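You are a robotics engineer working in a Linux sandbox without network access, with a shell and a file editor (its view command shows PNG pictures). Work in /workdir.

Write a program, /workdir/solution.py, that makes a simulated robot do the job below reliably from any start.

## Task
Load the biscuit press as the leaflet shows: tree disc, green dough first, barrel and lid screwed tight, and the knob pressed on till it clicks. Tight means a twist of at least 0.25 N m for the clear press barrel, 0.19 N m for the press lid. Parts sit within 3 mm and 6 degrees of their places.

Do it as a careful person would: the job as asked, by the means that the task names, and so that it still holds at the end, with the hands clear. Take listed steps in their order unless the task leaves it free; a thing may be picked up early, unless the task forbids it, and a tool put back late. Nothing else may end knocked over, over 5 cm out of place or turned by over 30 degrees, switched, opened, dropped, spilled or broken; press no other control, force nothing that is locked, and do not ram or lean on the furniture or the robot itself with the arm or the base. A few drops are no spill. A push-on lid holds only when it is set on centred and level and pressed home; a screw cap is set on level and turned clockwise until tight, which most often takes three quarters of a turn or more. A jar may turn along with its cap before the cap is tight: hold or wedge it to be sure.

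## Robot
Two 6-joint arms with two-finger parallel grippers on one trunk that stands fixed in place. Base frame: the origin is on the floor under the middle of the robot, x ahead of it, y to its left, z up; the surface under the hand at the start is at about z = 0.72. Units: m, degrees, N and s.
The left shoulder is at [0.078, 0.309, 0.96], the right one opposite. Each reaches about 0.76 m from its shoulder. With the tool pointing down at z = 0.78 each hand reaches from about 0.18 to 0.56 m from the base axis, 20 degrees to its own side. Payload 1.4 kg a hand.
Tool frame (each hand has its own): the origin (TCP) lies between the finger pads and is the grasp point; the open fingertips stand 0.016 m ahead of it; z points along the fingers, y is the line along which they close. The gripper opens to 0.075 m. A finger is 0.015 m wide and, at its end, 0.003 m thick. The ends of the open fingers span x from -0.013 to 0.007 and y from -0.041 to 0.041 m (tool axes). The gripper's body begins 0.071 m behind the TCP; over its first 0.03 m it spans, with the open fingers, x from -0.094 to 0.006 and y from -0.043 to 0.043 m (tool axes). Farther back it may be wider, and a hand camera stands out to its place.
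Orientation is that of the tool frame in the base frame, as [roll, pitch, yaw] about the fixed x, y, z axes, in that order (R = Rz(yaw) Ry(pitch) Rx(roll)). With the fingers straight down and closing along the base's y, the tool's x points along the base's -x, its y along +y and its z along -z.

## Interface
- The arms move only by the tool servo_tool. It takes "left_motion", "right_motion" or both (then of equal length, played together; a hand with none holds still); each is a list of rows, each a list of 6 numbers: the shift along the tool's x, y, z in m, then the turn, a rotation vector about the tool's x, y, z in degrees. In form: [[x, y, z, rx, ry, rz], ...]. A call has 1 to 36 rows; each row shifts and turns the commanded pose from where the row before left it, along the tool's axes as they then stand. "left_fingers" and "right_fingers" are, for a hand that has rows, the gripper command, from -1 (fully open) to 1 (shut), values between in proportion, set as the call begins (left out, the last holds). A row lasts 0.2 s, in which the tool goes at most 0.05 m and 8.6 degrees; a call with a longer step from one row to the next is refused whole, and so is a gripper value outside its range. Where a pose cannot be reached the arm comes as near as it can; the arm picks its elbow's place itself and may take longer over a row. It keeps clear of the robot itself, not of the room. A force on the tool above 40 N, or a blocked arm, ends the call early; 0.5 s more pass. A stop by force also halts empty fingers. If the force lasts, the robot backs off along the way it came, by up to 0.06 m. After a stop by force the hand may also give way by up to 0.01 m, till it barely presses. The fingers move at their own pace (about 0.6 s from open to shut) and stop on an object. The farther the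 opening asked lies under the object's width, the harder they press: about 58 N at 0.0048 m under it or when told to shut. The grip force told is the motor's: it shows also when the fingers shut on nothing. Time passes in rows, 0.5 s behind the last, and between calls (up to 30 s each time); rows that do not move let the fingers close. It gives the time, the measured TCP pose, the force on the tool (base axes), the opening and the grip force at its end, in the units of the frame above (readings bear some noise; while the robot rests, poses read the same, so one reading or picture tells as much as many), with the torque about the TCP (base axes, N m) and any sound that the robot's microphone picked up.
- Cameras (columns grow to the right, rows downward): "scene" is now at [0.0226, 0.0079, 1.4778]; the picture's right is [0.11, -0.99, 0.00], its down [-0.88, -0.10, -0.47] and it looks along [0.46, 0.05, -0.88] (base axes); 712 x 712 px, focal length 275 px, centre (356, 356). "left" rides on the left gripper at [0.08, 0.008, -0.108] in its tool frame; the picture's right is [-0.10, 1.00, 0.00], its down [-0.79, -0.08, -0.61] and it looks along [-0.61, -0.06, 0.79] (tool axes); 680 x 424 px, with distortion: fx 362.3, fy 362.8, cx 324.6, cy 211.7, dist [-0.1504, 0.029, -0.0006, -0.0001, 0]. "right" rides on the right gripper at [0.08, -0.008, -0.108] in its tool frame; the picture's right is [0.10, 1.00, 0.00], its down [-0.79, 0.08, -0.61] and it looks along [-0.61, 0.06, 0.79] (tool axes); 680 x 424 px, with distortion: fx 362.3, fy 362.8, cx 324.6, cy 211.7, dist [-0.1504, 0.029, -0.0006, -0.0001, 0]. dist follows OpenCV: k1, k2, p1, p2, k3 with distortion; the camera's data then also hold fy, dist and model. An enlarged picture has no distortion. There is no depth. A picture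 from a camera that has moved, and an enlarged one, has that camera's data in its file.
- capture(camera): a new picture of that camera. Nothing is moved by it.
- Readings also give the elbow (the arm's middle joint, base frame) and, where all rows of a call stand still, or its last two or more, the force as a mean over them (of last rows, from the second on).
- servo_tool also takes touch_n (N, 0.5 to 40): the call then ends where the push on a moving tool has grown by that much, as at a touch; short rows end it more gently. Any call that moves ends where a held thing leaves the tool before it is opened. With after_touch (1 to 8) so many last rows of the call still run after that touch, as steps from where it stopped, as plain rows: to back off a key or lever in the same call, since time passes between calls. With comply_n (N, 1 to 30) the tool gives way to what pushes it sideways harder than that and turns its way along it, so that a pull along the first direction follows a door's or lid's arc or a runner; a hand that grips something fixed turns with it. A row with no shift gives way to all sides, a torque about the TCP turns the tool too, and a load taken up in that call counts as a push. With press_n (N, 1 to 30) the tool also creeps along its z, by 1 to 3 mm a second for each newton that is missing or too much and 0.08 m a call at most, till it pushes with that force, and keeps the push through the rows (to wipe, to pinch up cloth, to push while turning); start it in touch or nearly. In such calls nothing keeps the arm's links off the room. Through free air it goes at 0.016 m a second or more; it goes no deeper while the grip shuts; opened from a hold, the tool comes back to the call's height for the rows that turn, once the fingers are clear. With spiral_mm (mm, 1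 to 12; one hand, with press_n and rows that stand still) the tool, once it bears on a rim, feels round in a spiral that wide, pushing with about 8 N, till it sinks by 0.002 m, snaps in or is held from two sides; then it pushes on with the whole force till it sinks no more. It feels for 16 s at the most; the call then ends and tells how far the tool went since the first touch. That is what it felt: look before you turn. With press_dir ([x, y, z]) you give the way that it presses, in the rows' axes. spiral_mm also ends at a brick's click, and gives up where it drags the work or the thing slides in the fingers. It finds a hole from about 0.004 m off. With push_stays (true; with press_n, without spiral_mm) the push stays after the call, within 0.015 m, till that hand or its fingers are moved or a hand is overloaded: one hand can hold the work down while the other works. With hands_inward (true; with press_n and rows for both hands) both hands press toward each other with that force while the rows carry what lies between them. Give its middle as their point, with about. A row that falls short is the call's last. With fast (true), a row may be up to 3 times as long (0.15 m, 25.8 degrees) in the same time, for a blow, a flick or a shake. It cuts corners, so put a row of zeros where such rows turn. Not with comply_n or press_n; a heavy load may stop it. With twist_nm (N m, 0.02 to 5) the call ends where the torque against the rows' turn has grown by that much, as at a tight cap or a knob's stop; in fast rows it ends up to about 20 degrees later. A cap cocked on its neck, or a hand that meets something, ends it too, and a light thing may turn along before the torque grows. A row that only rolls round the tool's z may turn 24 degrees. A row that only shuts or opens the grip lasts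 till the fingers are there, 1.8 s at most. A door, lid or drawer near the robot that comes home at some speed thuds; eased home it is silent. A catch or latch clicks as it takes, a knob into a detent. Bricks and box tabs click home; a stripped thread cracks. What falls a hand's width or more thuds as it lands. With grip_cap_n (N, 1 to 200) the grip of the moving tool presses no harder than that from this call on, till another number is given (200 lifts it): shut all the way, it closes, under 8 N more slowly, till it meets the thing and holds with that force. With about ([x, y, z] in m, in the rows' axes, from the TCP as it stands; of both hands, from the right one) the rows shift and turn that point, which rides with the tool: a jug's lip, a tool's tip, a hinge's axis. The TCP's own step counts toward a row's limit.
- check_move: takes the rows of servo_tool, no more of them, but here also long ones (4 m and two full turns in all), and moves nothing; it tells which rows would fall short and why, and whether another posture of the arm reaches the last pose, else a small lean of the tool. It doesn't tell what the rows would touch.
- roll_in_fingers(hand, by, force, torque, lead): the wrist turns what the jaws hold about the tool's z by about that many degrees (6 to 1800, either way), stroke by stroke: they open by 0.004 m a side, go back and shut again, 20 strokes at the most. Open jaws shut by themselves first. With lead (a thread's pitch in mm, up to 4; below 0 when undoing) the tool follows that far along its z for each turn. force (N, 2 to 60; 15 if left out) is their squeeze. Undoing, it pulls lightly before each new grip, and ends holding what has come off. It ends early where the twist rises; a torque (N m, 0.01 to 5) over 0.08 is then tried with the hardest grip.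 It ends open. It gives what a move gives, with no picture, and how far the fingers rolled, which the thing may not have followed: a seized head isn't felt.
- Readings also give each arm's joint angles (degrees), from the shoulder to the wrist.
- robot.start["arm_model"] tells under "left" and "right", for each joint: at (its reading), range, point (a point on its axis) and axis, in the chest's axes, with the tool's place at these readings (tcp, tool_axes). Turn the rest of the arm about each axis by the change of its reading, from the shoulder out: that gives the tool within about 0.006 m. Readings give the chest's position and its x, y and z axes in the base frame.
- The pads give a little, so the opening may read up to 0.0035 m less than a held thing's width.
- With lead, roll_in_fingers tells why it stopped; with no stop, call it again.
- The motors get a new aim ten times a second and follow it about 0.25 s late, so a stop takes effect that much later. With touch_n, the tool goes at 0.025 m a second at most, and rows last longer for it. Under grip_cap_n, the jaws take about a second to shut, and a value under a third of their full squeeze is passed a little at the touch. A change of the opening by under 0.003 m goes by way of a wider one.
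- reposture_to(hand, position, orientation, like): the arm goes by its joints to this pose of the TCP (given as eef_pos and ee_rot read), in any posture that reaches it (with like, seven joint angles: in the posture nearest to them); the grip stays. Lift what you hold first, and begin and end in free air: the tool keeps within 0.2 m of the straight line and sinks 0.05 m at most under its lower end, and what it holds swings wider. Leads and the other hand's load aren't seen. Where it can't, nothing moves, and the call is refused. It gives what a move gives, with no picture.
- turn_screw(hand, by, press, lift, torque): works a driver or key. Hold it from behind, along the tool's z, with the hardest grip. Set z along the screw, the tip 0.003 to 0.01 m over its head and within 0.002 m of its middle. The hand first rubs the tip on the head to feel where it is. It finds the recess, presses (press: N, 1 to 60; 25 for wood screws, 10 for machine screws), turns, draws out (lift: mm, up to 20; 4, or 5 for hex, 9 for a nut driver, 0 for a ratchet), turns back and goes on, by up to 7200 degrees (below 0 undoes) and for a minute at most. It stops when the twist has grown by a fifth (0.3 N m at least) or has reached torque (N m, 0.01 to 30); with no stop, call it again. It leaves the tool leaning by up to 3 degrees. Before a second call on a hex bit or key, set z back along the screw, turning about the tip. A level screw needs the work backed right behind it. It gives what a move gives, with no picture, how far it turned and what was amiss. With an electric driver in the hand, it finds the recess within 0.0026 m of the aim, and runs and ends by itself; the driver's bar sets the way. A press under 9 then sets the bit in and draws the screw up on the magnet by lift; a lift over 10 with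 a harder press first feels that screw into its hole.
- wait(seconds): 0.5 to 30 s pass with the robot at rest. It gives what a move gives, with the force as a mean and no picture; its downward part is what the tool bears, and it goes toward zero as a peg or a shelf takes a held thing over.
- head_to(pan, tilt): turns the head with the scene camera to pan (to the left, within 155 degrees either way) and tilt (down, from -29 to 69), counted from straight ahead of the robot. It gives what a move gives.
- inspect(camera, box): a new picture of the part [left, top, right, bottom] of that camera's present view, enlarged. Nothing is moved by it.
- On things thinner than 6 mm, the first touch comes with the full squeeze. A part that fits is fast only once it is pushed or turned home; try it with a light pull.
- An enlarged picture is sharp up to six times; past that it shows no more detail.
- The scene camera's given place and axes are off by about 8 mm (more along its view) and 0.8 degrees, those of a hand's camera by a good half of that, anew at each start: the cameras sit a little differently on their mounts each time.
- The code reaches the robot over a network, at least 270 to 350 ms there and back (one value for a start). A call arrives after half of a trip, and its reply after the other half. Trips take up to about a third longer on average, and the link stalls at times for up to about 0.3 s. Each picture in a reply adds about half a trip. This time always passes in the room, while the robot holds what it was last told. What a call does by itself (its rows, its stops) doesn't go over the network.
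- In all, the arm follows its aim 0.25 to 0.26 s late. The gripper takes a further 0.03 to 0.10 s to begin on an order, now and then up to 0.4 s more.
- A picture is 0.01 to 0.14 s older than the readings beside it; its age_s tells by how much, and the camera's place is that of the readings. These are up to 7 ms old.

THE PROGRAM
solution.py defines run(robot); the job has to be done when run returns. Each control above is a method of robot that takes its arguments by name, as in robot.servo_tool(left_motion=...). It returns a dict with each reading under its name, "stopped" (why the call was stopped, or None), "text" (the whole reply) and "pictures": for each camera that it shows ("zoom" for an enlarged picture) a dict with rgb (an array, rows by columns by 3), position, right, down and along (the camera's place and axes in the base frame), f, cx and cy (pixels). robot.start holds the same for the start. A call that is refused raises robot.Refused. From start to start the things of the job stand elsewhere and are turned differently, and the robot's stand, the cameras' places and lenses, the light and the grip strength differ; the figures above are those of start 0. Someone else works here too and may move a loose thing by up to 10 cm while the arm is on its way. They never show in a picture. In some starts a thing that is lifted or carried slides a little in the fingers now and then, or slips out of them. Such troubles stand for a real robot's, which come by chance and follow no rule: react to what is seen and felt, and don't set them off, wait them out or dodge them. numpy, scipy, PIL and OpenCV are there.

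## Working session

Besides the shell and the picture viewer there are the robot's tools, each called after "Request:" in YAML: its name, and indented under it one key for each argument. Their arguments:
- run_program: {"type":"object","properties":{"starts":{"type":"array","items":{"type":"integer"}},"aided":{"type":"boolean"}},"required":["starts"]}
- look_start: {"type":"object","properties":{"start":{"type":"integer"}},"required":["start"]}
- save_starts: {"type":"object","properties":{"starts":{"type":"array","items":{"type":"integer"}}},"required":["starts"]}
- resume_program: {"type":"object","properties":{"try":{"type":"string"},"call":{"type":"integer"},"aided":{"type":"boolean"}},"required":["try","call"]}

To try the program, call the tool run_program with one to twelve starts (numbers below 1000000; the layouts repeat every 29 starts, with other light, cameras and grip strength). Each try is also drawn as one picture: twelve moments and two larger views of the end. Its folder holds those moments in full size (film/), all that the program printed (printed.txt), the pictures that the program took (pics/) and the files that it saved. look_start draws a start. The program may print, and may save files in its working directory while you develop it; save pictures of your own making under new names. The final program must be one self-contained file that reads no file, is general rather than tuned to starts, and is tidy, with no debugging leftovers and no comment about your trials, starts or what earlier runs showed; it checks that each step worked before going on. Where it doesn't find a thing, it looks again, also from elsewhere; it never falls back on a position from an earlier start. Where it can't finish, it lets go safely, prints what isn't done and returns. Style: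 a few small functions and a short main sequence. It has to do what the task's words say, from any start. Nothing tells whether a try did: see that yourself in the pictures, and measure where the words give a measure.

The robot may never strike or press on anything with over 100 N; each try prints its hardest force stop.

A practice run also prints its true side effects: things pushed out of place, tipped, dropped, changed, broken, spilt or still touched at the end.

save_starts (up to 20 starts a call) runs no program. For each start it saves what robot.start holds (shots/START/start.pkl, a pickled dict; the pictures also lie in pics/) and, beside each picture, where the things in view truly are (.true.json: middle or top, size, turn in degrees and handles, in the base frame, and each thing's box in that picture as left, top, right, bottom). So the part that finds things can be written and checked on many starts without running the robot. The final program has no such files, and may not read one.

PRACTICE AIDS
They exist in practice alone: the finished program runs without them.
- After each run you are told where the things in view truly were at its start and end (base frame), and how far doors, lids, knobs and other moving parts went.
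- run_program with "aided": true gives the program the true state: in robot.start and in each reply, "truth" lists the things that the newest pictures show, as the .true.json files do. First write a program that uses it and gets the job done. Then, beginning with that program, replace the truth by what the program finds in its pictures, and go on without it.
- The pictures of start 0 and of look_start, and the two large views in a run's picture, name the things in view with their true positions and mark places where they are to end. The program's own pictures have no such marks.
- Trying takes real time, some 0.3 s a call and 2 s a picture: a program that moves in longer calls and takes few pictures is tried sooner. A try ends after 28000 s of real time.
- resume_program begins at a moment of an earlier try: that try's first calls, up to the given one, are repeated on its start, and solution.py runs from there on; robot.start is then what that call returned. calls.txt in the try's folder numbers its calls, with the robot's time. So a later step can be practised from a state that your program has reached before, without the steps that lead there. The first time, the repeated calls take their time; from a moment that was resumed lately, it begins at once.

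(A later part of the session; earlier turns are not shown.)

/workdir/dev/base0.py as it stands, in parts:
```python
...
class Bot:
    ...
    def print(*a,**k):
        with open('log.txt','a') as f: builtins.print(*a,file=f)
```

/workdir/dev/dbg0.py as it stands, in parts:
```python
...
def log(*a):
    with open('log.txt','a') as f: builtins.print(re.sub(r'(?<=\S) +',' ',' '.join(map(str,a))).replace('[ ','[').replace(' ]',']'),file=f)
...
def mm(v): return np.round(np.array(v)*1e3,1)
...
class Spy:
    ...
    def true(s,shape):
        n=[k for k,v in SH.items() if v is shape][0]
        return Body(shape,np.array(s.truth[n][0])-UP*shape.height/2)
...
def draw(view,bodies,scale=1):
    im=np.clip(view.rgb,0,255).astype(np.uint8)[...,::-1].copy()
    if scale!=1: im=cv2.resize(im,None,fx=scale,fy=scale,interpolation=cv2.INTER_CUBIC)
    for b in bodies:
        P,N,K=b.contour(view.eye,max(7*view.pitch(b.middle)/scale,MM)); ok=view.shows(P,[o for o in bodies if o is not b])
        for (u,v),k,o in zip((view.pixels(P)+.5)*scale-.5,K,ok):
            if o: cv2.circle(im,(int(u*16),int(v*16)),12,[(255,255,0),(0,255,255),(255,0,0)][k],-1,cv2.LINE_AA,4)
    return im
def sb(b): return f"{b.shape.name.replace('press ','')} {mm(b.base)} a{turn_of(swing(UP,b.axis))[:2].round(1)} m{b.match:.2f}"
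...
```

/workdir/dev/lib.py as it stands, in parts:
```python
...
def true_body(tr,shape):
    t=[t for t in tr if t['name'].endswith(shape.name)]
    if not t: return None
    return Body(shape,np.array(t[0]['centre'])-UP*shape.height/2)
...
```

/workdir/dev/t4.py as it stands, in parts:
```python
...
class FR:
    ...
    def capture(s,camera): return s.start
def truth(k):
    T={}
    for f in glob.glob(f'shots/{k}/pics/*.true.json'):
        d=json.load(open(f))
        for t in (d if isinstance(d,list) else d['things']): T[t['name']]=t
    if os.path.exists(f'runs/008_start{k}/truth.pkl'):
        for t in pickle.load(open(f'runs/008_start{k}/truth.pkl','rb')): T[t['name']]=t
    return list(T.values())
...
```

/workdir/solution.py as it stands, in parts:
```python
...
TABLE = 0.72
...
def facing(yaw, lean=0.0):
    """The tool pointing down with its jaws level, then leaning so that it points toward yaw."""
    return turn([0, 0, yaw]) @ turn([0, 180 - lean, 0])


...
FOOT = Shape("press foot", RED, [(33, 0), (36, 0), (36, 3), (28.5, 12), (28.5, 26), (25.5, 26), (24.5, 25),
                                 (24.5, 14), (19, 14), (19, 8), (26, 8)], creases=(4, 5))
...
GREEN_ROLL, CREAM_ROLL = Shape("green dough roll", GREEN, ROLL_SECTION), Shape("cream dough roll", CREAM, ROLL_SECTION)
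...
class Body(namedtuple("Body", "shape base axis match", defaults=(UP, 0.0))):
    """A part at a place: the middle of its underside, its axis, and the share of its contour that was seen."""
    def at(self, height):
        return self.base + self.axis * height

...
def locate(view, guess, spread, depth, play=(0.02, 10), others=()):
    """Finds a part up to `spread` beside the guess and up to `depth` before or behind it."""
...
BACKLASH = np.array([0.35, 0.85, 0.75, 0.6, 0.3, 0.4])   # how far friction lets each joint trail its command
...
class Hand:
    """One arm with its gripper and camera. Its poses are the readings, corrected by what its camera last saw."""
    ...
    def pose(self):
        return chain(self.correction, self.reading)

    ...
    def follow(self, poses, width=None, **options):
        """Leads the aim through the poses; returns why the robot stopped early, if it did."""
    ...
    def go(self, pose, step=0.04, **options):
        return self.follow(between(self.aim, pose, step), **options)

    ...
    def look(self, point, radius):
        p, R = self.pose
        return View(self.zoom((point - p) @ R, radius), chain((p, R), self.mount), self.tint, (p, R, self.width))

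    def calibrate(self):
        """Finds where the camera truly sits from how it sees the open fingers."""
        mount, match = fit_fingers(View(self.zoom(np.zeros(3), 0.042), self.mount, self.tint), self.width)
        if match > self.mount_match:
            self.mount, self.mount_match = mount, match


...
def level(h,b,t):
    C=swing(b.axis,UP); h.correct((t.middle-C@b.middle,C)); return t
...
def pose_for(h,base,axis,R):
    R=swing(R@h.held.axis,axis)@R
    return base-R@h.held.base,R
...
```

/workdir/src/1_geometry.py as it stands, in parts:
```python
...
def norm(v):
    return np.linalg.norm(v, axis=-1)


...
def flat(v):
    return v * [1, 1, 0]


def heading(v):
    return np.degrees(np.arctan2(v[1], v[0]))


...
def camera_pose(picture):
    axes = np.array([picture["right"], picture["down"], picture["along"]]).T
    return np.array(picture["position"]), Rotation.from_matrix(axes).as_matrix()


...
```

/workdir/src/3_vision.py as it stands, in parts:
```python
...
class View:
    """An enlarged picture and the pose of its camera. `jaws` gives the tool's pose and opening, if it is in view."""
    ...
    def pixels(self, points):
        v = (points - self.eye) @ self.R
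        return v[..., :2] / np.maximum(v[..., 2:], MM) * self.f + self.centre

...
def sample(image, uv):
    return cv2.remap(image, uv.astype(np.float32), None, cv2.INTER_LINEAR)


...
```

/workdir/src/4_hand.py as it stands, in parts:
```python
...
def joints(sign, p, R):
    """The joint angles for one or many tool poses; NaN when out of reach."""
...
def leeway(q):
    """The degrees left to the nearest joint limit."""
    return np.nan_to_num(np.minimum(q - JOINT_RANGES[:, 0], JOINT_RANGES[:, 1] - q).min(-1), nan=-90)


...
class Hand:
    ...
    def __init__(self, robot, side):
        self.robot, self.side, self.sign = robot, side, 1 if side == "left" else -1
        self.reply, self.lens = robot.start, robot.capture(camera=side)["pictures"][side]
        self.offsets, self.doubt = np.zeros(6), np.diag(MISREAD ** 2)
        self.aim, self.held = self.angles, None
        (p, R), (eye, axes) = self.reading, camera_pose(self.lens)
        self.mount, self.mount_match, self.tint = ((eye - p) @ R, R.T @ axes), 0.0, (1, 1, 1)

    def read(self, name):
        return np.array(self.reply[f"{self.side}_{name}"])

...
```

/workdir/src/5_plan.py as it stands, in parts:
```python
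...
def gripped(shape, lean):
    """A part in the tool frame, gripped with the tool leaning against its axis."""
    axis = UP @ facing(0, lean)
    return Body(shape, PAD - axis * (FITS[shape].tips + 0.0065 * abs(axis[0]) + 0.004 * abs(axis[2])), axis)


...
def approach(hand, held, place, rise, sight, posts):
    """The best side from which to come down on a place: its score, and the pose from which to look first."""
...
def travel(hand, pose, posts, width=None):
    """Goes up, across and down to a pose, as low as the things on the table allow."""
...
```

```bash
cd /workdir; cat dev/x0.py; echo ------; cat dev/x1.py; echo ------; cat dev/x2.py; echo ------; cat dev/x3.py
```

```text
def see(h,guess,spread=.02,depth=.012,others=(),rad=None,view=None,play=(.02,10)):
    v=view or h.look(guess.middle,rad or guess.shape.height/3+guess.shape.radius*.8+spread)
    b=locate(v,guess,spread,depth,play,others=others); log('   see',sb(b),'d',mm(b.base-guess.base))
    dump(h.robot.n,v,guess=pk(guess),found=pk(b),others=[pk(o) for o in others],args=(spread,depth))
    cv2.imwrite(f'v{h.robot.n:03}.png',draw(v,[b,*others])); return b
def level(h,b,t):
    C=swing(b.axis,UP); h.correct((t.middle-C@b.middle,C)); return t
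def pick(h,shape,height,R,tip=.0,open_=.075,**kw):
    t=h.robot.true(shape)
    up=h.pose[0]+UP*max(0,.93-h.pose[0][2]); h.go((up,h.pose[1]))
    h.go((np.r_[t.base[:2],.93],R),width=open_)
    h.go((t.at(shape.height+.03),R))
    if shape is BARREL: t2=h.robot.true(FOOT); level(h,see(h,t2),t2); b=see(h,t,.003,0,play=(.02,.3))
    else: b=level(h,see(h,t),t)
    g=b.at(height)-R[:,2]*tip
    h.settle((g,R),.0015); h.fingers(0,**kw); held=b.seen_from(h.pose); held.base[1]-=held.at(height)[1]
    h.go((g+UP*.04,R),.015)
    h.held=see(h,held.carried(h.pose),.003,0).seen_from(h.pose); log('held',mm(h.held.base),h.held.axis)
def pose_for(h,base,axis,R):
    R=swing(R@h.held.axis,axis)@R
    return base-R@h.held.base,R
def carry(h,p,R,z=.95):
    h.go((np.r_[h.pose[0][:2],z],h.pose[1])); h.go((np.r_[p[:2],z],R)); h.go((p,R),.02)
def yawto(h,p): return heading(p-[.06,.3*h.sign,0])
def park(h): h.go((h.pose[0]+UP*max(0,.95-h.pose[0][2]),h.pose[1])); h.go((np.array([.3,.5*h.sign,.98]),facing(40*h.sign)))
def begin(robot):
    r=Spy(robot); L,Rt=Hand(r,'left'),Hand(r,'right')
    for h in (L,Rt): park(h); m=h.mount; h.calibrate(); log(h.side,mm(h.mount[0]-m[0]),h.mount_match)
    r.capture(camera='scene'); return r,L,Rt
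def save(name,*hs): pickle.dump([(h.mount,h.correction,h.aim,h.held and pk(h.held)) for h in hs],open(name+'.state','wb')); log('SAVED',name,hs[0].robot.n)
def again(robot,state):
    r=Spy(robot); L,Rt=Hand(r,'left'),Hand(r,'right')
    for h,s in zip((L,Rt),pickle.loads(state)): h.mount,h.correction,h.aim,t=s; h.held=t and Body(SH[t[0]],*t[1:])
    r.capture(camera='scene'); return r,L,Rt
def H(h): return h.held.carried(h.pose)
def twist(h,pose,deg,N,**kw):
    p,R=pose; n=int(np.ceil(abs(deg)/7)); ps=[(p,turn([0,0,-deg*k/n])@R) for k in range(1,n+1)]
    h.follow([h.led(x,push=N) for x in ps],**kw); return ps[-1]
def regrip(h,shape,height,yaw):
    h.fingers(.075); p=h.aim[0]; y=yawto(h,p); h.follow(between(h.aim,(p,facing(y)),.04)+between((p,facing(y)),(p,facing(y+yaw)),.04))
    b=see(h,h.robot.true(shape),.008,.004); b=level(h,b,h.robot.true(shape)); pose=(b.at(height),facing(y+yaw)); h.settle(pose,.002,3); h.fingers(0); return pose
SEATS=[(FOOT,0),(DISC,.014),(BARREL,.017),(GREEN_ROLL,.0165),(CREAM_ROLL,.0505),(PLUNGER,.0845),(LID,.1035),(KNOB,.165)]
def both(h,press,first=False):
    v=h.look((H(h).middle*2+press.base)/3,.065); t=h.robot.true(FOOT)
    h.held=see(h,H(h),.004,0,view=v).seen_from(h.pose)
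    f=see(h,press._replace(shape=FOOT),.02 if first else .005,.012 if first else 0,view=v,others=[H(h)])
    p=fit(v,f._replace(shape=press.shape),others=[H(h)]); log('   ',sb(p)); cv2.imwrite(f'v{h.robot.n:03}.png',draw(v,[p,H(h)]))
    return level(h,p,t._replace(shape=press.shape))
def put(h,k,lean,mouth,end,yaw=0):
    press=h.robot.true(FOOT)._replace(shape=Stack(SEATS[:k])); R=facing(yawto(h,press.base)+yaw,lean)
    carry(h,*pose_for(h,press.at(mouth+.025),UP,R),.99); press=both(h,press,True)
    for i in range(2):
        h.settle(pose_for(h,press.at(mouth+.005),UP,R),np.array([1,1,2.5])*MM,5); press=both(h,press); log('  off',mm(H(h).base-press.at(mouth)))
    h.nudge(pose_for(h,press.at(end),UP,R),.006); press=both(h,press); log('  off',mm(H(h).base-press.at(end)))
    return press,R
def leave(h): h.go(h.pose); h.fingers(.075); h.go((h.pose[0]+UP*.05,h.pose[1]),.02)
------
def run(robot):
    r,L,Rt=begin(robot)
    foot=r.true(FOOT)
    h=L; pick(h,DISC,.00125,facing(24,25),tip=.012)
    R=facing(yawto(h,foot.base),25)
    carry(h,*pose_for(h,foot.at(.06),UP,R),.90)
    foot=level(h,see(h,foot,others=[H(h)]),foot)
    for z in (.035,.034):
        h.settle(pose_for(h,foot.at(z),foot.axis,R),np.array([.8,.8,2])*MM,8); foot=see(h,foot,.004,.004,others=[H(h)],rad=.05); log('  off',mm(H(h).base-foot.base))
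    h.fingers(.07); h.go((h.pose[0]+UP*.04,h.pose[1])); see(h,foot,.004,.004); park(h)
    h=Rt; R=facing(yawto(h,foot.base)+10,0); pick(h,BARREL,.082,R)
    carry(h,*pose_for(h,foot.at(.05),UP,R),.92)
    foot=level(h,see(h,r.true(FOOT)),r.true(FOOT))
    for z in (.032,.030):
        h.settle(pose_for(h,foot.at(z),foot.axis,R),np.array([.8,.8,2])*MM,8); foot=see(h,foot,.004,.004,others=[H(h)],rad=.05); log('  off',mm(H(h).base-foot.base))
    save('a',L,Rt)
    h.nudge(pose_for(h,foot.at(.016),foot.axis,R)); log('  off',mm(H(h).base-foot.base))
    see(h,foot,.004,.004,others=[H(h)],rad=.05); save('b',L,Rt)
------
def run(robot):
    r,L,h=again(robot,STATE)
    h.go(h.pose)
    for stroke in range(5):
        pose=regrip(h,BARREL,.09,90); N=28
        h.go(h.led(pose,push=N),.015,); k=0
        for i in range(6):
            pose=twist(h,pose,30,N); k+=h.read('wrist_torque')[2]>.25
            if k>=3 or h.reply['stopped']: break
        if k>=3:
            for i in range(10): pose=twist(h,pose,-4,N)
        h.go(pose,.015)
        if k>=3: break
    save('c',L,h)
------
def run(robot):
    r,L,h=again(robot,STATE); h.aim=h.pose; leave(h); park(h); r.capture(camera='scene')
    for k,s,lean in ((3,GREEN_ROLL,38),(4,CREAM_ROLL,30)):
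        pick(L,s,.030,facing(yawto(L,r.true(s).base),lean),tip=.006); put(L,k,lean,.115,.098); leave(L)
    park(L); r.capture(camera='scene'); save('d',L,h)
    pick(h,PLUNGER,.066,facing(yawto(h,r.true(PLUNGER).base),33),tip=.004,open_=.05); put(h,5,33,.115,.086); save('e',L,h)
```

View /workdir/start0/pics/000_scene.png

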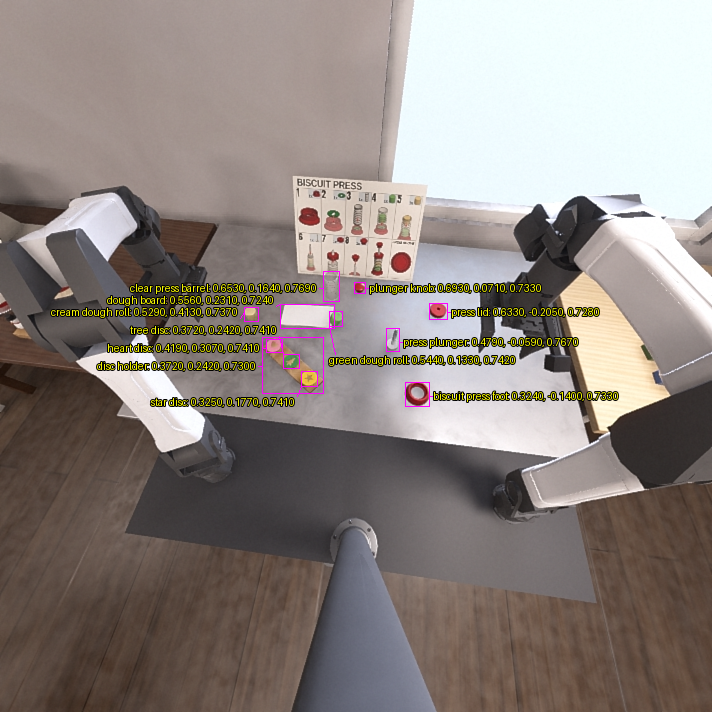

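```bash
cd /workdir; cat > dev/y0.py <<'EOF'
def park(h): travel(h,(np.array([.3,.5*h.sign,.98]),facing(40*h.sign)),np.zeros((0,4)))
def begin(robot):
    r=Spy(robot); L,Rt=Hand(r,'left'),Hand(r,'right')
    for h in (L,Rt): park(h); m=h.mount; h.calibrate(); log(h.side,mm(h.mount[0]-m[0]),h.mount_match)
    r.capture(camera='scene'); return r,L,Rt
def see(h,guess,spread=.02,depth=.012,others=()):
    v=h.look([guess],spread+.005); b=locate(v,guess,spread,depth,others=others); log('   see',sb(b),'d',mm(b.base-guess.base))
    cv2.imwrite(f'v{h.robot.n:03}.png',draw(v,[b,*others])); return b
EOF
cat > dev/y1.py <<'EOF'
def run(robot):
    r,L,Rt=begin(robot); foot=r.true(FOOT); h=Rt if foot.base[1]<0 else L
    held=gripped(GREEN_ROLL,15); sc,pose=approach(h,held,Body(GREEN_ROLL,foot.at(.115)),.01,foot.base,np.zeros((0,4)))
    travel(h,pose,np.array([[.5,0,.85,.5]])); foot=h.level(see(h,foot,.035),TABLE,(.7,.001)); log('offs',h.offsets.round(2),sb(foot))
    h.go(pose_for(held,Body(GREEN_ROLL,foot.at(.125)),pose[1])); foot=see(h,foot,.008,.004); rng=np.random.default_rng(0)
    for j,back in ((3,3),(4,3),(0,2),(2,3),(5,3)):
        for mode in (1,4):
            q0=h.angles; e=np.eye(6)[j]; res=[]
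            for k in range(6):
                d=rng.uniform(-.4,.4); a=h.angles; t=q0+e*(d+.6*BACKLASH[j])
                h.follow([t-e*back]*3+list(np.linspace(t-e*back,t,mode+1)[1:])); res.append((t-h.angles)[j]); oth=abs((h.angles-a)*(1-e)).max()
                if oth>.06: log('RES  others',(h.angles-a).round(2))
            log('RES',j,mode,np.round(res,2),np.std(res).round(3))
        b=see(h,foot,.006,.004); log('RES seen top',mm(b.at(.115)-foot.at(.115)),mm(b.base-foot.base))
        h.follow([h.aim+e*back]*3+[q0-e*.6*BACKLASH[j]]); b=see(h,foot,.006,.004); log('RES seen top rev',mm(b.at(.115)-foot.at(.115)),mm(b.base-foot.base))
    for k in range(4):
        a=h.angles; e=np.eye(6)[1]; h.follow(list(np.linspace(a,a+e*2.5,4))); log('RES down',(h.angles-a).round(2))
        if k<2: b=see(h,foot,.006,.004); log('RES seen top',mm(b.at(.115)-foot.at(.115)),mm(b.base-foot.base))
        a=h.angles; h.follow(list(np.linspace(a,a-e*2.5,4))); log('RES up',(h.angles-a).round(2))
EOF
cat > mkx.sh <<'EOF'
cat src/[1-5]*.py dev/dbg0.py dev/y0.py dev/$1.py > solution.py
python3 -m py_compile solution.py
EOF
sh mkx.sh y1
```

```text
(no output)
```

Request:
run_program:
  starts: [0,11]
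  aided: true

```text
start 0: the program ran to its end; ended at 164 s after 96 calls; force stops 0; side effects: none; picture: runs/018_start0/film.png
truly, at the start (base frame, m): biscuit press foot middle [0.324, -0.14, 0.733], turned 167.0 degrees; tree disc middle [0.372, 0.242, 0.741], turned -126.0 degrees; green dough roll middle [0.544, 0.133, 0.742], turned -103.0 degrees; cream dough roll middle [0.529, 0.413, 0.737], turned -5.0 degrees; press plunger middle [0.479, -0.059, 0.767], turned 107.0 degrees; clear press barrel middle [0.653, 0.164, 0.769], turned -2.0 degrees; press lid middle [0.633, -0.205, 0.728], turned -23.0 degrees; plunger knob middle [0.693, 0.071, 0.733], turned 35.0 degrees; heart disc middle [0.419, 0.307, 0.741], turned -126.0 degrees; disc holder middle [0.372, 0.242, 0.73], turned -36.0 degrees; star disc middle [0.325, 0.177, 0.741], turned -126.0 degrees; dough board middle [0.556, 0.231, 0.724], turned 3.0 degrees
truly, at the end (base frame, m): biscuit press foot middle [0.324, -0.14, 0.733], turned 167.0 degrees; tree disc middle [0.372, 0.242, 0.741], turned -126.0 degrees; green dough roll middle [0.544, 0.133, 0.742], turned -103.0 degrees; cream dough roll middle [0.529, 0.413, 0.737], turned -5.0 degrees; press plunger middle [0.479, -0.059, 0.767], turned 107.0 degrees; clear press barrel middle [0.653, 0.164, 0.769], turned -2.0 degrees; press lid middle [0.633, -0.205, 0.728], turned -23.0 degrees; plunger knob middle [0.693, 0.071, 0.733], turned 35.0 degrees; heart disc middle [0.419, 0.307, 0.741], turned -126.0 degrees; star disc middle [0.325, 0.177, 0.741], turned -126.0 degrees; disc holder middle [0.372, 0.242, 0.73], turned -36.0 degrees; dough board middle [0.556, 0.231, 0.724], turned 3.0 degrees

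start 11: the program ran to its end; ended at 160 s after 96 calls; force stops 0; side effects: none; picture: runs/018_start11/film.png
truly, at the start (base frame, m): biscuit press foot middle [0.348, -0.154, 0.733], turned 93.0 degrees; tree disc middle [0.365, 0.176, 0.741], turned -66.0 degrees; green dough roll middle [0.623, 0.073, 0.737], turned -51.0 degrees; cream dough roll middle [0.576, 0.271, 0.745], turned 20.0 degrees; press plunger middle [0.631, -0.175, 0.767], turned 131.0 degrees; clear press barrel middle [0.444, -0.155, 0.769], turned -86.0 degrees; press lid middle [0.524, -0.136, 0.728], turned 69.0 degrees; plunger knob middle [0.42, 0.013, 0.733], turned 119.0 degrees; star disc middle [0.398, 0.104, 0.741], turned -66.0 degrees; disc holder middle [0.365, 0.176, 0.73], turned 24.0 degrees; heart disc middle [0.332, 0.249, 0.741], turned -66.0 degrees; dough board middle [0.569, 0.243, 0.724], turned 8.0 degrees
truly, at the end (base frame, m): biscuit press foot middle [0.348, -0.154, 0.733], turned 93.0 degrees; tree disc middle [0.365, 0.176, 0.741], turned -66.0 degrees; green dough roll middle [0.623, 0.073, 0.737], turned -51.0 degrees; cream dough roll middle [0.576, 0.271, 0.745], turned 20.0 degrees; clear press barrel middle [0.444, -0.155, 0.769], turned -86.0 degrees; press lid middle [0.524, -0.136, 0.728], turned 69.0 degrees; plunger knob middle [0.42, 0.013, 0.733], turned 119.0 degrees; star disc middle [0.398, 0.104, 0.741], turned -66.0 degrees; disc holder middle [0.365, 0.176, 0.73], turned 24.0 degrees; heart disc middle [0.332, 0.249, 0.741], turned -66.0 degrees; dough board middle [0.569, 0.243, 0.724], turned 8.0 degrees
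```

```bash
cd /workdir; for d in runs/018*; do echo $d; grep -E "^RES|^offs|^left|^right" $d/log.txt; grep -m2 " see" $d/log.txt; done
```

```text
runs/018_start0
left [-2.5 5.3 4.3] 0.8416666666666667
right [-2.7 4.2 -4.] 0.95
offs [0. -0.16 -0.18 0.06 0.16 -0.02] foot [324.3 -137.6 719.9] a[0. -0.] m0.89
RES others [-0.18 0.14 -0.06 0.11 0. 0.02]
RES others [0.15 -0.01 0.09 -0.18 -0.01 -0.05]
RES others [0.06 -0.03 0.04 -0.41 0.12 0.06]
RES others [0.02 0.03 -0.07 0.54 -0.01 0.02]
RES others [-0.01 -0. 0.01 0.3 0.02 0.09]
RES others [-0.03 0.02 -0.08 0.45 -0.02 -0.03]
RES 3 1 [0.36 0.25 0.47 -0.09 0.25 -0.12] 0.221
RES others [0.07 0.02 -0.02 -0.1 0.12 0.06]
RES others [-0.13 0.05 -0.04 0.19 -0.01 -0.03]
RES others [0.14 -0.05 -0.03 -0.12 0.01 0.03]
RES others [-0.23 0.04 -0.04 0.4 -0.02 -0.03]
RES others [-0.01 -0.03 0.06 -0.14 -0.12 -0.11]
RES others [0.07 0.27 -0.09 -0.58 0.12 0.07]
RES 3 4 [0.55 0.45 0.42 0.33 0.37 0.3] 0.081
RES seen top [1.7 -0.2 0.3] [1.9 -0.1 0.3]
RES seen top rev [0.6 -0.2 0.3] [0.4 0.1 0.3]
RES others [0.02 0.01 -0.02 0.12 0.4 0.02]
RES others [-0.12 -0.03 -0.01 0.02 -1.13 -0.12]
RES others [0.11 0.02 -0.04 0.04 0.7 0.01]
RES others [-0.06 0.02 -0.2 0.17 -0.51 -0.06]
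RES 4 1 [0.06 0.53 0.38 0.13 -0.02 0.23] 0.19
RES others [-0.16 0.03 -0.24 0.3 -0.52 -0.06]
RES others [-0.07 -0.04 0. 0.04 -0.02 -0.07]
RES others [0.17 0.03 0.02 -0.14 0.64 0.17]
RES 4 4 [0.54 0.43 0.41 0.5 0.3 0.19] 0.118
RES seen top [1.6 -0.2 0.2] [1.9 0. 0.2]
RES seen top rev [0.6 1. 0.2] [0.7 1.4 0.2]
RES others [-0.26 0. -0.03 0.03 0.09 -0.06]
RES others [0.58 0.04 -0.05 0.01 0.02 0.08]
RES others [-0.16 0.03 0.01 -0.05 -0.01 -0.06]
RES others [-0.11 -0.05 0.04 0.02 0.02 0.09]
RES 0 1 [0.57 0.5 0.41 0.56 0.44 0.36] 0.076
RES others [-0.06 0.07 -0.06 0.09 0.11 0.03]
RES others [-0.23 0.02 -0.1 0.08 -0.01 -0.03]
RES others [-0.06 -0.05 0.07 -0.11 0.01 0.04]
RES others [-0.16 0.01 -0.02 0. -0.01 -0.06]
RES others [-0.23 0. -0. 0. 0.02 0.07]
RES 0 4 [0.43 0.41 0.27 0.39 0.39 0.45] 0.056
RES seen top [0.5 0.9 0.1] [0.6 1.2 0.1]
RES seen top rev [1.7 -0.8 0.] [1.9 -0.7 0.]
RES others [-0.17 0.22 -1.05 0.43 -0.01 -0.07]
RES others [0.25 -0.01 0.59 0.12 0.12 0.15]
RES others [-0.01 0.15 -0.1 0.05 0.1 -0.01]
RES others [-0.09 0. -0.12 -0.19 -0.14 -0.19]
RES others [0.09 0.14 -0.04 0.01 0.14 0.19]
RES others [-0.12 -0.05 -0.04 -0.01 -0.1 -0.02]
RES 2 1 [1.49 1.22 1.35 1.01 1.22 1.06] 0.163
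RES others [-0.1 0.32 -0.8 0.58 0.1 0.]
RES others [-0.09 0.03 -0.08 -0.05 -0.02 -0.09]
RES others [0.07 -0.01 -0.1 0.02 0.02 0.07]
RES others [-0.06 0.03 0.2 0.07 0.08 -0.06]
RES others [-0.02 -0.01 0.09 -0.08 -0. -0.02]
RES others [-0.2 0.09 -0.25 0.27 -0.1 0.]
RES 2 4 [1.33 1.2 1.34 1.55 0.93 1.5] 0.205
RES seen top [1.6 -0.7 0.3] [1.5 -0.5 0.3]
RES seen top rev [1.4 -0.2 0.2] [1.4 -0.1 0.2]
RES others [-0.22 0.31 -0.78 0.55 -0.13 -1.]
RES others [-0. 0.05 -0.06 0.13 0.07 0.78]
RES others [-0.03 -0.01 -0.01 -0.08 0.04 0.17]
RES others [-0.01 0. -0.01 0.19 0.02 -0.79]
RES others [0.01 -0.07 0.08 -0.1 0.08 0.79]
RES 5 1 [0.91 0.72 0.52 0.87 0.58 0.5] 0.161
RES others [-0.12 0.11 -0.69 0.67 0.01 -0.41]
RES others [-0.09 0. -0.02 0.02 -0.04 -0.18]
RES others [0.07 0.05 -0.01 -0.03 0.08 0.36]
RES others [0.07 0.02 0. -0.02 0.09 -0.03]
RES 5 4 [0.52 0.55 0.44 0.39 0.41 0.29] 0.086
RES seen top [1.3 -0.2 0.3] [1.3 -0.1 0.3]
RES seen top rev [1.3 -0.5 0.3] [1.1 -0.4 0.3]
RES down [-0.13 2.63 -0.49 0.45 -0.03 -0.03]
RES seen top [1.2 -0.9 0.1] [1. -0.4 0.1]
RES up [0.16 -1.13 -0.83 0.76 0.12 0.06]
RES down [-0.09 2.61 -0.66 0.75 0.06 -0.08]
RES seen top [1.2 -0.6 0.5] [1.2 0.1 0.5]
RES up [-0.08 -0.89 -0.81 0.8 0.01 0.01]
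RES down [0.03 2.32 -0.79 0.67 -0.02 0.04]
RES up [0.01 -0.97 -1. 0.97 0.01 0.01]
RES down [-0.07 2.72 -0.87 0.75 0.07 -0.06]
RES up [-0.11 -0.89 -1.05 0.94 -0.1 -0.11]
   see foot [322.2 -137.7 718.2] a[0. 0.3] m0.89 d [-1.8 2.3 -1.8]
   see foot [323.9 -140.4 720.5] a[-0.1 0.3] m0.99 d [-0.4 -2.8 0.6]
runs/018_start11
left [7. -0.2 -9.7] 0.9416666666666667
right [1.2 2.5 -3.1] 0.8916666666666667
offs [0. 0.18 0.17 2.96 0.25 -0.01] foot [335.7 -153. 720.6] a[0.2 -0.4] m0.89
RES others [-0.28 0.27 -0.22 0.06 -0.12 -0.08]
RES others [0.12 -0.08 0.02 -0.14 -0. 0.02]
RES others [-0.09 0.04 0.02 -0.36 -0.01 0.01]
RES others [0.06 -0.03 0.04 0.29 0.03 0.05]
RES others [0.18 -0.01 -0.01 0.42 0.14 0.07]
RES others [-0.29 0.03 -0.01 0.19 -0.18 -0.28]
RES 3 1 [0.41 0.26 0.43 0.13 0.34 0.23] 0.106
RES others [-0.08 0.02 0.02 0.15 0.02 0.01]
RES others [0.11 -0.07 0.08 -0.41 -0.02 0.01]
RES others [0.14 0.12 -0.17 0.04 0.01 0.04]
RES others [0. 0.01 -0.02 -0.29 0.09 0.]
RES others [0.1 0.09 -0.25 -0.44 -0.13 0.01]
RES 3 4 [0.29 0.8 0.61 0.23 0.43 0.22] 0.214
RES seen top [0.1 0.1 0.1] [0.1 0.1 0.1]
RES seen top rev [0.5 -1.2 -0.1] [0.5 -1.1 -0.1]
RES others [-0.09 0.03 0.02 -0. -0.93 -0.09]
RES others [0.13 0.1 -0.12 -0.02 0.74 0.12]
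RES others [-0.06 -0.01 0.04 -0.01 -0.32 -0.06]
RES others [0.08 0.01 -0.02 -0.02 0.49 -0.02]
RES others [0.09 -0. 0. 0.01 -0.3 -0.01]
RES 4 1 [0.47 0.73 0.55 0.43 0.48 0.53] 0.099
RES others [-0.13 0.08 -0.06 0.02 -0.78 0.07]
RES others [0.14 0.18 -0.15 0.05 0.49 -0.06]
RES others [-0.04 -0.09 0.09 -0.08 -0.42 -0.04]
RES others [0.11 -0.01 -0.07 0.07 0.03 0.11]
RES others [0.01 0.03 -0.05 0.1 0.51 0.01]
RES 4 4 [0.8 0.41 0.51 0.55 0.48 0.46] 0.125
RES seen top [0.2 -0.5 0.2] [0.3 -0.7 0.2]
RES seen top rev [-0. 0.3 -0.1] [-0. 0.6 -0.1]
RES others [0.21 0.09 -0.02 0.03 -0.09 0.01]
RES others [-0.18 -0.04 0.05 -0.01 0.04 0.11]
RES others [0.3 0.12 -0.11 -0.01 0.03 0.09]
RES others [-0.04 0.03 0.06 -0.09 -0.01 -0.04]
RES others [-0.39 0.02 -0.09 0.17 -0.08 -0.28]
RES others [-0. 0. -0. 0. -0.03 -0.1]
RES 0 1 [0.09 0.09 0.28 0.31 0.46 0.44] 0.147
RES others [0.23 0.08 0.01 -0.09 0.04 0.12]
RES others [-0.26 0.03 0.01 -0.05 0.08 -0.06]
RES others [-0.29 0.01 -0.02 0. -0.03 -0.09]
RES others [0.05 0.08 -0.06 0.08 0.02 0.05]
RES others [-0.21 -0.1 0.05 -0.06 0.05 0.19]
RES 0 4 [0.13 0.16 0.24 0.27 0.06 0.09] 0.075
RES seen top [-0.2 0.2 0.3] [-0. 0.2 0.3]
RES seen top rev [0.7 -1.6 -0.1] [0.7 -1.4 -0.1]
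RES others [-0.02 0.08 0.14 -0.32 -0.04 -0.12]
RES others [0.14 -0.02 0.55 -0.12 -0.07 0.03]
RES others [0.05 0.16 -0.49 -0.07 -0.04 -0.04]
RES others [-0.18 0.03 -0.44 0.11 0.09 0.03]
RES others [0.11 0.06 0.21 -0.17 -0.09 0.01]
RES others [0.07 -0. -0.55 0.25 0.08 -0.02]
RES 2 1 [0.3 0.07 0.6 0.58 0.54 0.89] 0.255
RES others [-0.09 0.32 -0.03 -0.49 -0.01 0.01]
RES others [0.22 0.07 -0.64 0.17 0.08 0.02]
RES others [-0.14 0.09 0.29 -0.08 -0.1 -0.04]
RES others [-0.18 0.38 -0.11 -0.06 -0.15 -0.18]
RES others [0.11 0.01 -0.14 -0.08 0.02 0.11]
RES others [-0.03 -0. 0.29 0.11 -0.09 -0.04]
RES 2 4 [0.55 0.99 0.74 1.25 0.86 0.88] 0.215
RES seen top [0.6 -0.7 -0.1] [0.5 -0.6 -0.1]
RES seen top rev [0.4 -0.8 -0.2] [0.4 -0.9 -0.2]
RES others [-0.12 0.56 -0.03 -0.31 -0.23 -0.78]
RES others [0.19 -0.04 0.03 -0.21 0.11 1.04]
RES others [-0.1 0.12 -0.17 0.06 -0.06 -0.19]
RES others [0.1 0.06 -0.05 -0. 0.02 -0.57]
RES others [0.09 0. -0.03 0.02 0.05 0.47]
RES others [-0.2 -0.02 -0.03 0.06 -0.11 -0.67]
RES 5 1 [0.69 0.25 0.4 0.53 0.57 0.59] 0.144
RES others [0.06 0.5 0.01 -0.31 -0.02 -0.42]
RES others [-0.08 0.01 0.01 -0.02 -0.05 -0.17]
RES others [0.05 0.02 -0.08 0.06 -0.05 0.15]
RES others [0.12 0.01 -0.08 0.06 0.04 0.78]
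RES others [0.11 0.04 -0. -0.24 0.06 -0.08]
RES 5 4 [0.53 0.56 0.65 0.14 0.3 0.24] 0.184
RES seen top [-0. 0.4 -0.2] [-0.1 0.3 -0.2]
RES seen top rev [0.3 -0.3 -0.1] [0.3 -0.2 -0.1]
RES down [0.14 2.97 -0.06 -0.5 -0. 0.09]
RES seen top [-0.5 0. -0.5] [-0.3 0.1 -0.5]
RES up [-0.03 -0.72 -0.15 0.07 -0.06 -0.01]
RES down [-0.04 2.48 0.1 -0.36 -0.17 -0.08]
RES seen top [-0.6 -0.4 -0.6] [-0.6 -0.4 -0.6]
RES up [0.12 -0.62 -0.34 0.05 0.05 0.04]
RES down [0. 2.88 -0.08 -0.38 -0.14 -0.03]
RES up [0.11 -0.69 -0.31 0.1 0.04 0.02]
RES down [0.05 2.97 -0.09 -0.47 -0.13 0.02]
RES up [0.05 -0.5 -0.44 0.03 0.05 0.06]
   see foot [356.4 -141.3 726.3] a[1.9 -3.2] m0.89 d [8.4 12.7 6.3]
   see foot [334.6 -151.8 721.] a[0.2 -0.1] m1.00 d [-1.1 1.2 0.4]
```

```bash
cd /workdir; cat > dev/t5.py <<'EOF'
exec(open('/workdir/dev/t4.py').read().split("if __name__")[0])
for k in range(19):
    T=truth(k); f=true_body(T,FOOT)
    if f is None: print(k,None); continue
    o=''
    for sg in (1,-1):
        out=flat(f.base-[.06,.3*sg,0]); y=heading(out)
        o+=f" | r{norm(out):.2f} "+' '.join(f"{leeway(joints(sg,f.at(z),facing(y+d))):.0f}" for z in (.125,.20) for d in (-90,0,90))
    near=min((norm(flat(np.array(t['centre'])-f.base)),t['name']) for t in T if 'foot' not in t['name'])
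    print(k,f.base[:2],o,round(near[0],3),near[1])
print([ (t['name'],t['centre'][:2]) for t in truth(2)])
EOF
python3 dev/t5.py
```

```text
0 [ 0.324 -0.14 ]  | r0.51 6 -90 6 -90 -90 -90 | r0.31 36 39 36 25 23 25 0.175 press plunger
1 [0.413 0.009]  | r0.46 24 13 24 8 -90 8 | r0.47 22 7 22 5 -90 5 0.128 press plunger
2 [0.473 0.039]  | r0.49 17 -90 17 -3 -90 -3 | r0.53 -90 -90 -90 -90 -90 -90 0.107 star disc
3 [0.343 0.131]  | r0.33 36 37 36 24 21 24 | r0.52 4 -90 4 -90 -90 -90 0.142 green dough roll
4 [ 0.48  -0.143]  | r0.61 -90 -90 -90 -90 -90 -90 | r0.45 26 16 26 10 -5 10 0.122 press plunger
5 [ 0.576 -0.007]  | r0.60 -90 -90 -90 -90 -90 -90 | r0.59 -90 -90 -90 -90 -90 -90 0.111 plunger knob
6 [ 0.45  -0.323]  | r0.74 -90 -90 -90 -90 -90 -90 | r0.39 34 29 34 19 14 19 0.139 plunger knob
7 [ 0.508 -0.095]  | r0.60 -90 -90 -90 -90 -90 -90 | r0.49 15 -90 15 -7 -90 -7 0.106 cream dough roll
8 [ 0.498 -0.196]  | r0.66 -90 -90 -90 -90 -90 -90 | r0.45 26 16 26 10 -7 10 0.115 plunger knob
9 [ 0.534 -0.188]  | r0.68 -90 -90 -90 -90 -90 -90 | r0.49 17 -90 17 -2 -90 -2 0.186 press plunger
10 [ 0.494 -0.274]  | r0.72 -90 -90 -90 -90 -90 -90 | r0.43 28 20 28 13 3 13 0.152 cream dough roll
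11 [ 0.348 -0.154]  | r0.54 -90 -90 -90 -90 -90 -90 | r0.32 36 38 36 25 22 25 0.096 clear press barrel
12 [ 0.519 -0.124]  | r0.62 -90 -90 -90 -90 -90 -90 | r0.49 16 -90 16 -6 -90 -6 0.133 clear press barrel
13 [ 0.408 -0.017]  | r0.47 21 6 21 5 -90 5 | r0.45 26 16 26 10 -5 10 0.093 plunger knob
14 [0.541 0.042]  | r0.55 -90 -90 -90 -90 -90 -90 | r0.59 -90 -90 -90 -90 -90 -90 0.135 cream dough roll
15 [0.48  0.144]  | r0.45 26 16 26 11 -4 11 | r0.61 -90 -90 -90 -90 -90 -90 0.091 clear press barrel
16 [0.403 0.056]  | r0.42 31 23 31 15 7 15 | r0.49 15 -90 15 -90 -90 -90 0.1 plunger knob
17 [ 0.339 -0.074]  | r0.47 22 9 22 6 -90 6 | r0.36 35 33 35 22 18 22 0.109 star disc
18 [ 0.498 -0.321]  | r0.76 -90 -90 -90 -90 -90 -90 | r0.44 28 19 28 12 1 12 0.139 clear press barrel
[('biscuit press foot', [0.473, 0.039]), ('tree disc', [0.508, 0.219]), ('green dough roll', [0.385, 0.173]), ('cream dough roll', [0.703, -0.068]), ('press plunger', [0.57, -0.088]), ('clear press barrel', [0.702, 0.193]), ('press lid', [0.531, -0.163]), ('plunger knob', [0.625, -0.189]), ('star disc', [0.51, 0.139]), ('disc holder', [0.508, 0.219]), ('heart disc', [0.506, 0.299]), ('dough board', [0.61, 0.21])]
```

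```bash
cd /workdir; cat > dev/t6.py <<'EOF'
exec(open('/workdir/dev/t4.py').read().split("if __name__")[0])
ims=[]
for k in range(19):
    p=FR(k).start['pictures']['scene']; v=View(p,camera_pose(p),(1,1,1))
    X,Y=np.meshgrid(np.arange(.85,.1,-.003),np.arange(.6,-.6,-.003),indexing='ij')
    uv=v.pixels(np.stack([X,Y,X*0+TABLE],-1)); im=sample(v.rgb,uv).astype(np.uint8)[...,::-1].copy()
    f=lambda x,y:(int((.6-y)/.003),int((.85-x)/.003))
    cv2.rectangle(im,f(.38,.18),f(.22,-.18),(255,0,0),1); cv2.putText(im,str(k),(5,20),0,.7,(0,0,255),2); ims.append(im)
ims.append(ims[0]*0)
cv2.imwrite('tmp/top.png',np.vstack([np.hstack(ims[i:i+4]) for i in range(0,20,4)]))
EOF
python3 dev/t6.py
```

```text
(no output)
```

View /workdir/tmp/top.png

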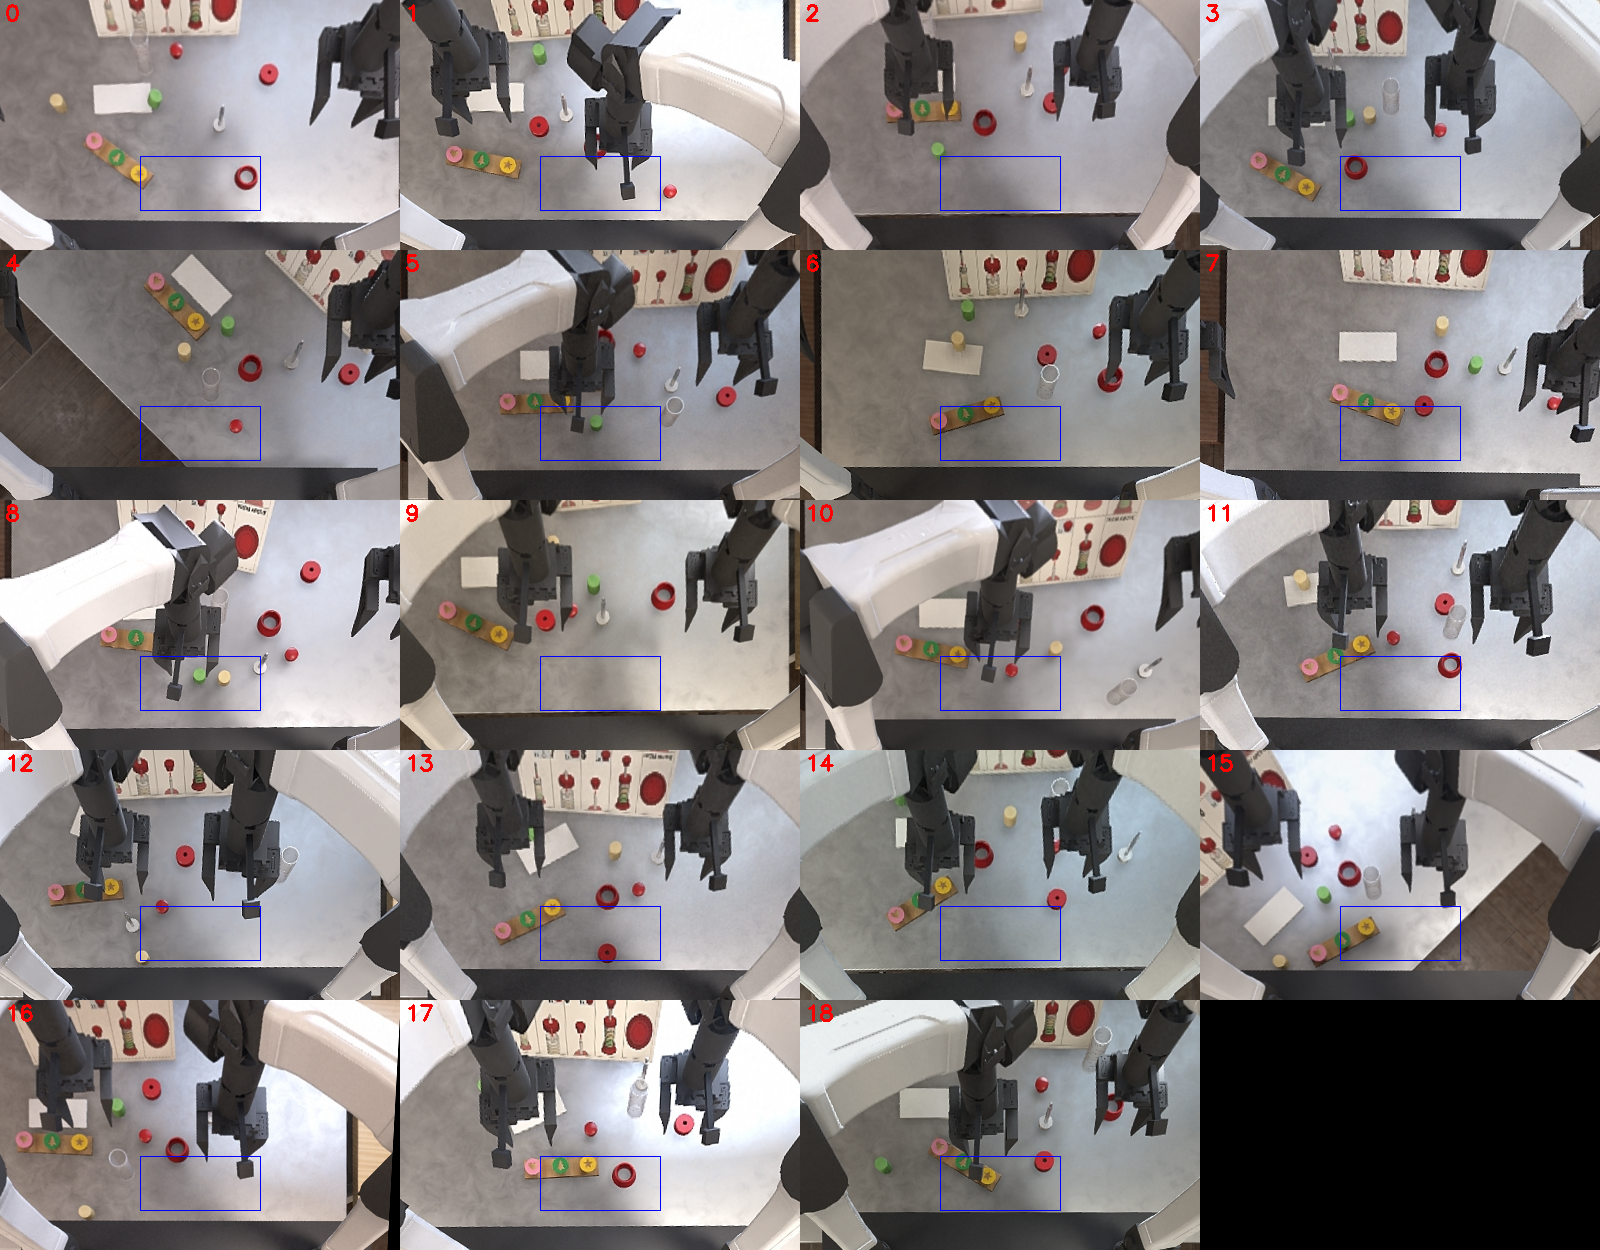

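```bash
cd /workdir; cat dev/e7.py | head -40; python3 -c "
import cv2,numpy as np
a=[cv2.imread(f'runs/008_start{k}/{n}.png') for k,n in ((17,'half_0'),(17,'half_1'),(0,'half_0'),(14,'half_1'))]
print([x.shape for x in a])
cv2.imwrite('tmp/m.png',np.vstack([np.hstack(a[:2]),np.hstack(a[2:])]))"
```

```text
def run(robot):
    b=Bot(robot); h='right'; log=[]; rng=np.random.default_rng(0)
    b.go('left',[.22,.55,.98],ori(50))
    c=np.array([.38,-.07,.88]); R=ori(30,0)
    b.go(h,c,R)
    def path(ps,tag):
        rows=[]
        for p,R in ps:
            rows+=b.rows(h,p,R,.049,8.5); b.cmd[h]=(p,R)
        b.last=robot.servo_tool(right_motion=rows); log.append((tag,b.cmd[h],b.pose(h)))
    D=np.array([1.5,-3.5,-2.5,4,-2,2.])
    for tag,ks in (('A',[1,1,0]),('B',[1,1,.67,.33,0]),('C',[1,1,.85,.7,.55,.4,.25,.12,0]),('D',[.7,.7,.35,0]),('E',[.6,0]),('F',[1,1,.5,0])):
        for i in range(11):
            p=c+rng.uniform(-.003,.003,3); q=ik(h,p,R)
            path([fk(h,q+D*k) if tag!='F' else (p+[0,0,.03*k],R) for k in ks],tag)
        L=[l for l in log if l[0]==tag][1:]; e=np.array([(l[2][0]-l[1][0])*1e3 for l in L]); g=np.array([ik(h,*l[2])-ik(h,*l[1]) for l in L])
        print(tag,e.mean(0).round(1),e.std(0).round(2),g.mean(0).round(2),g.std(0).round(2))
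    print((fk(h,q+D)[0]-p)*1e3,vr(fk(h,q+D)[1]@R.T))
[(712, 712, 3), (712, 712, 3), (712, 712, 3), (712, 712, 3)]
```

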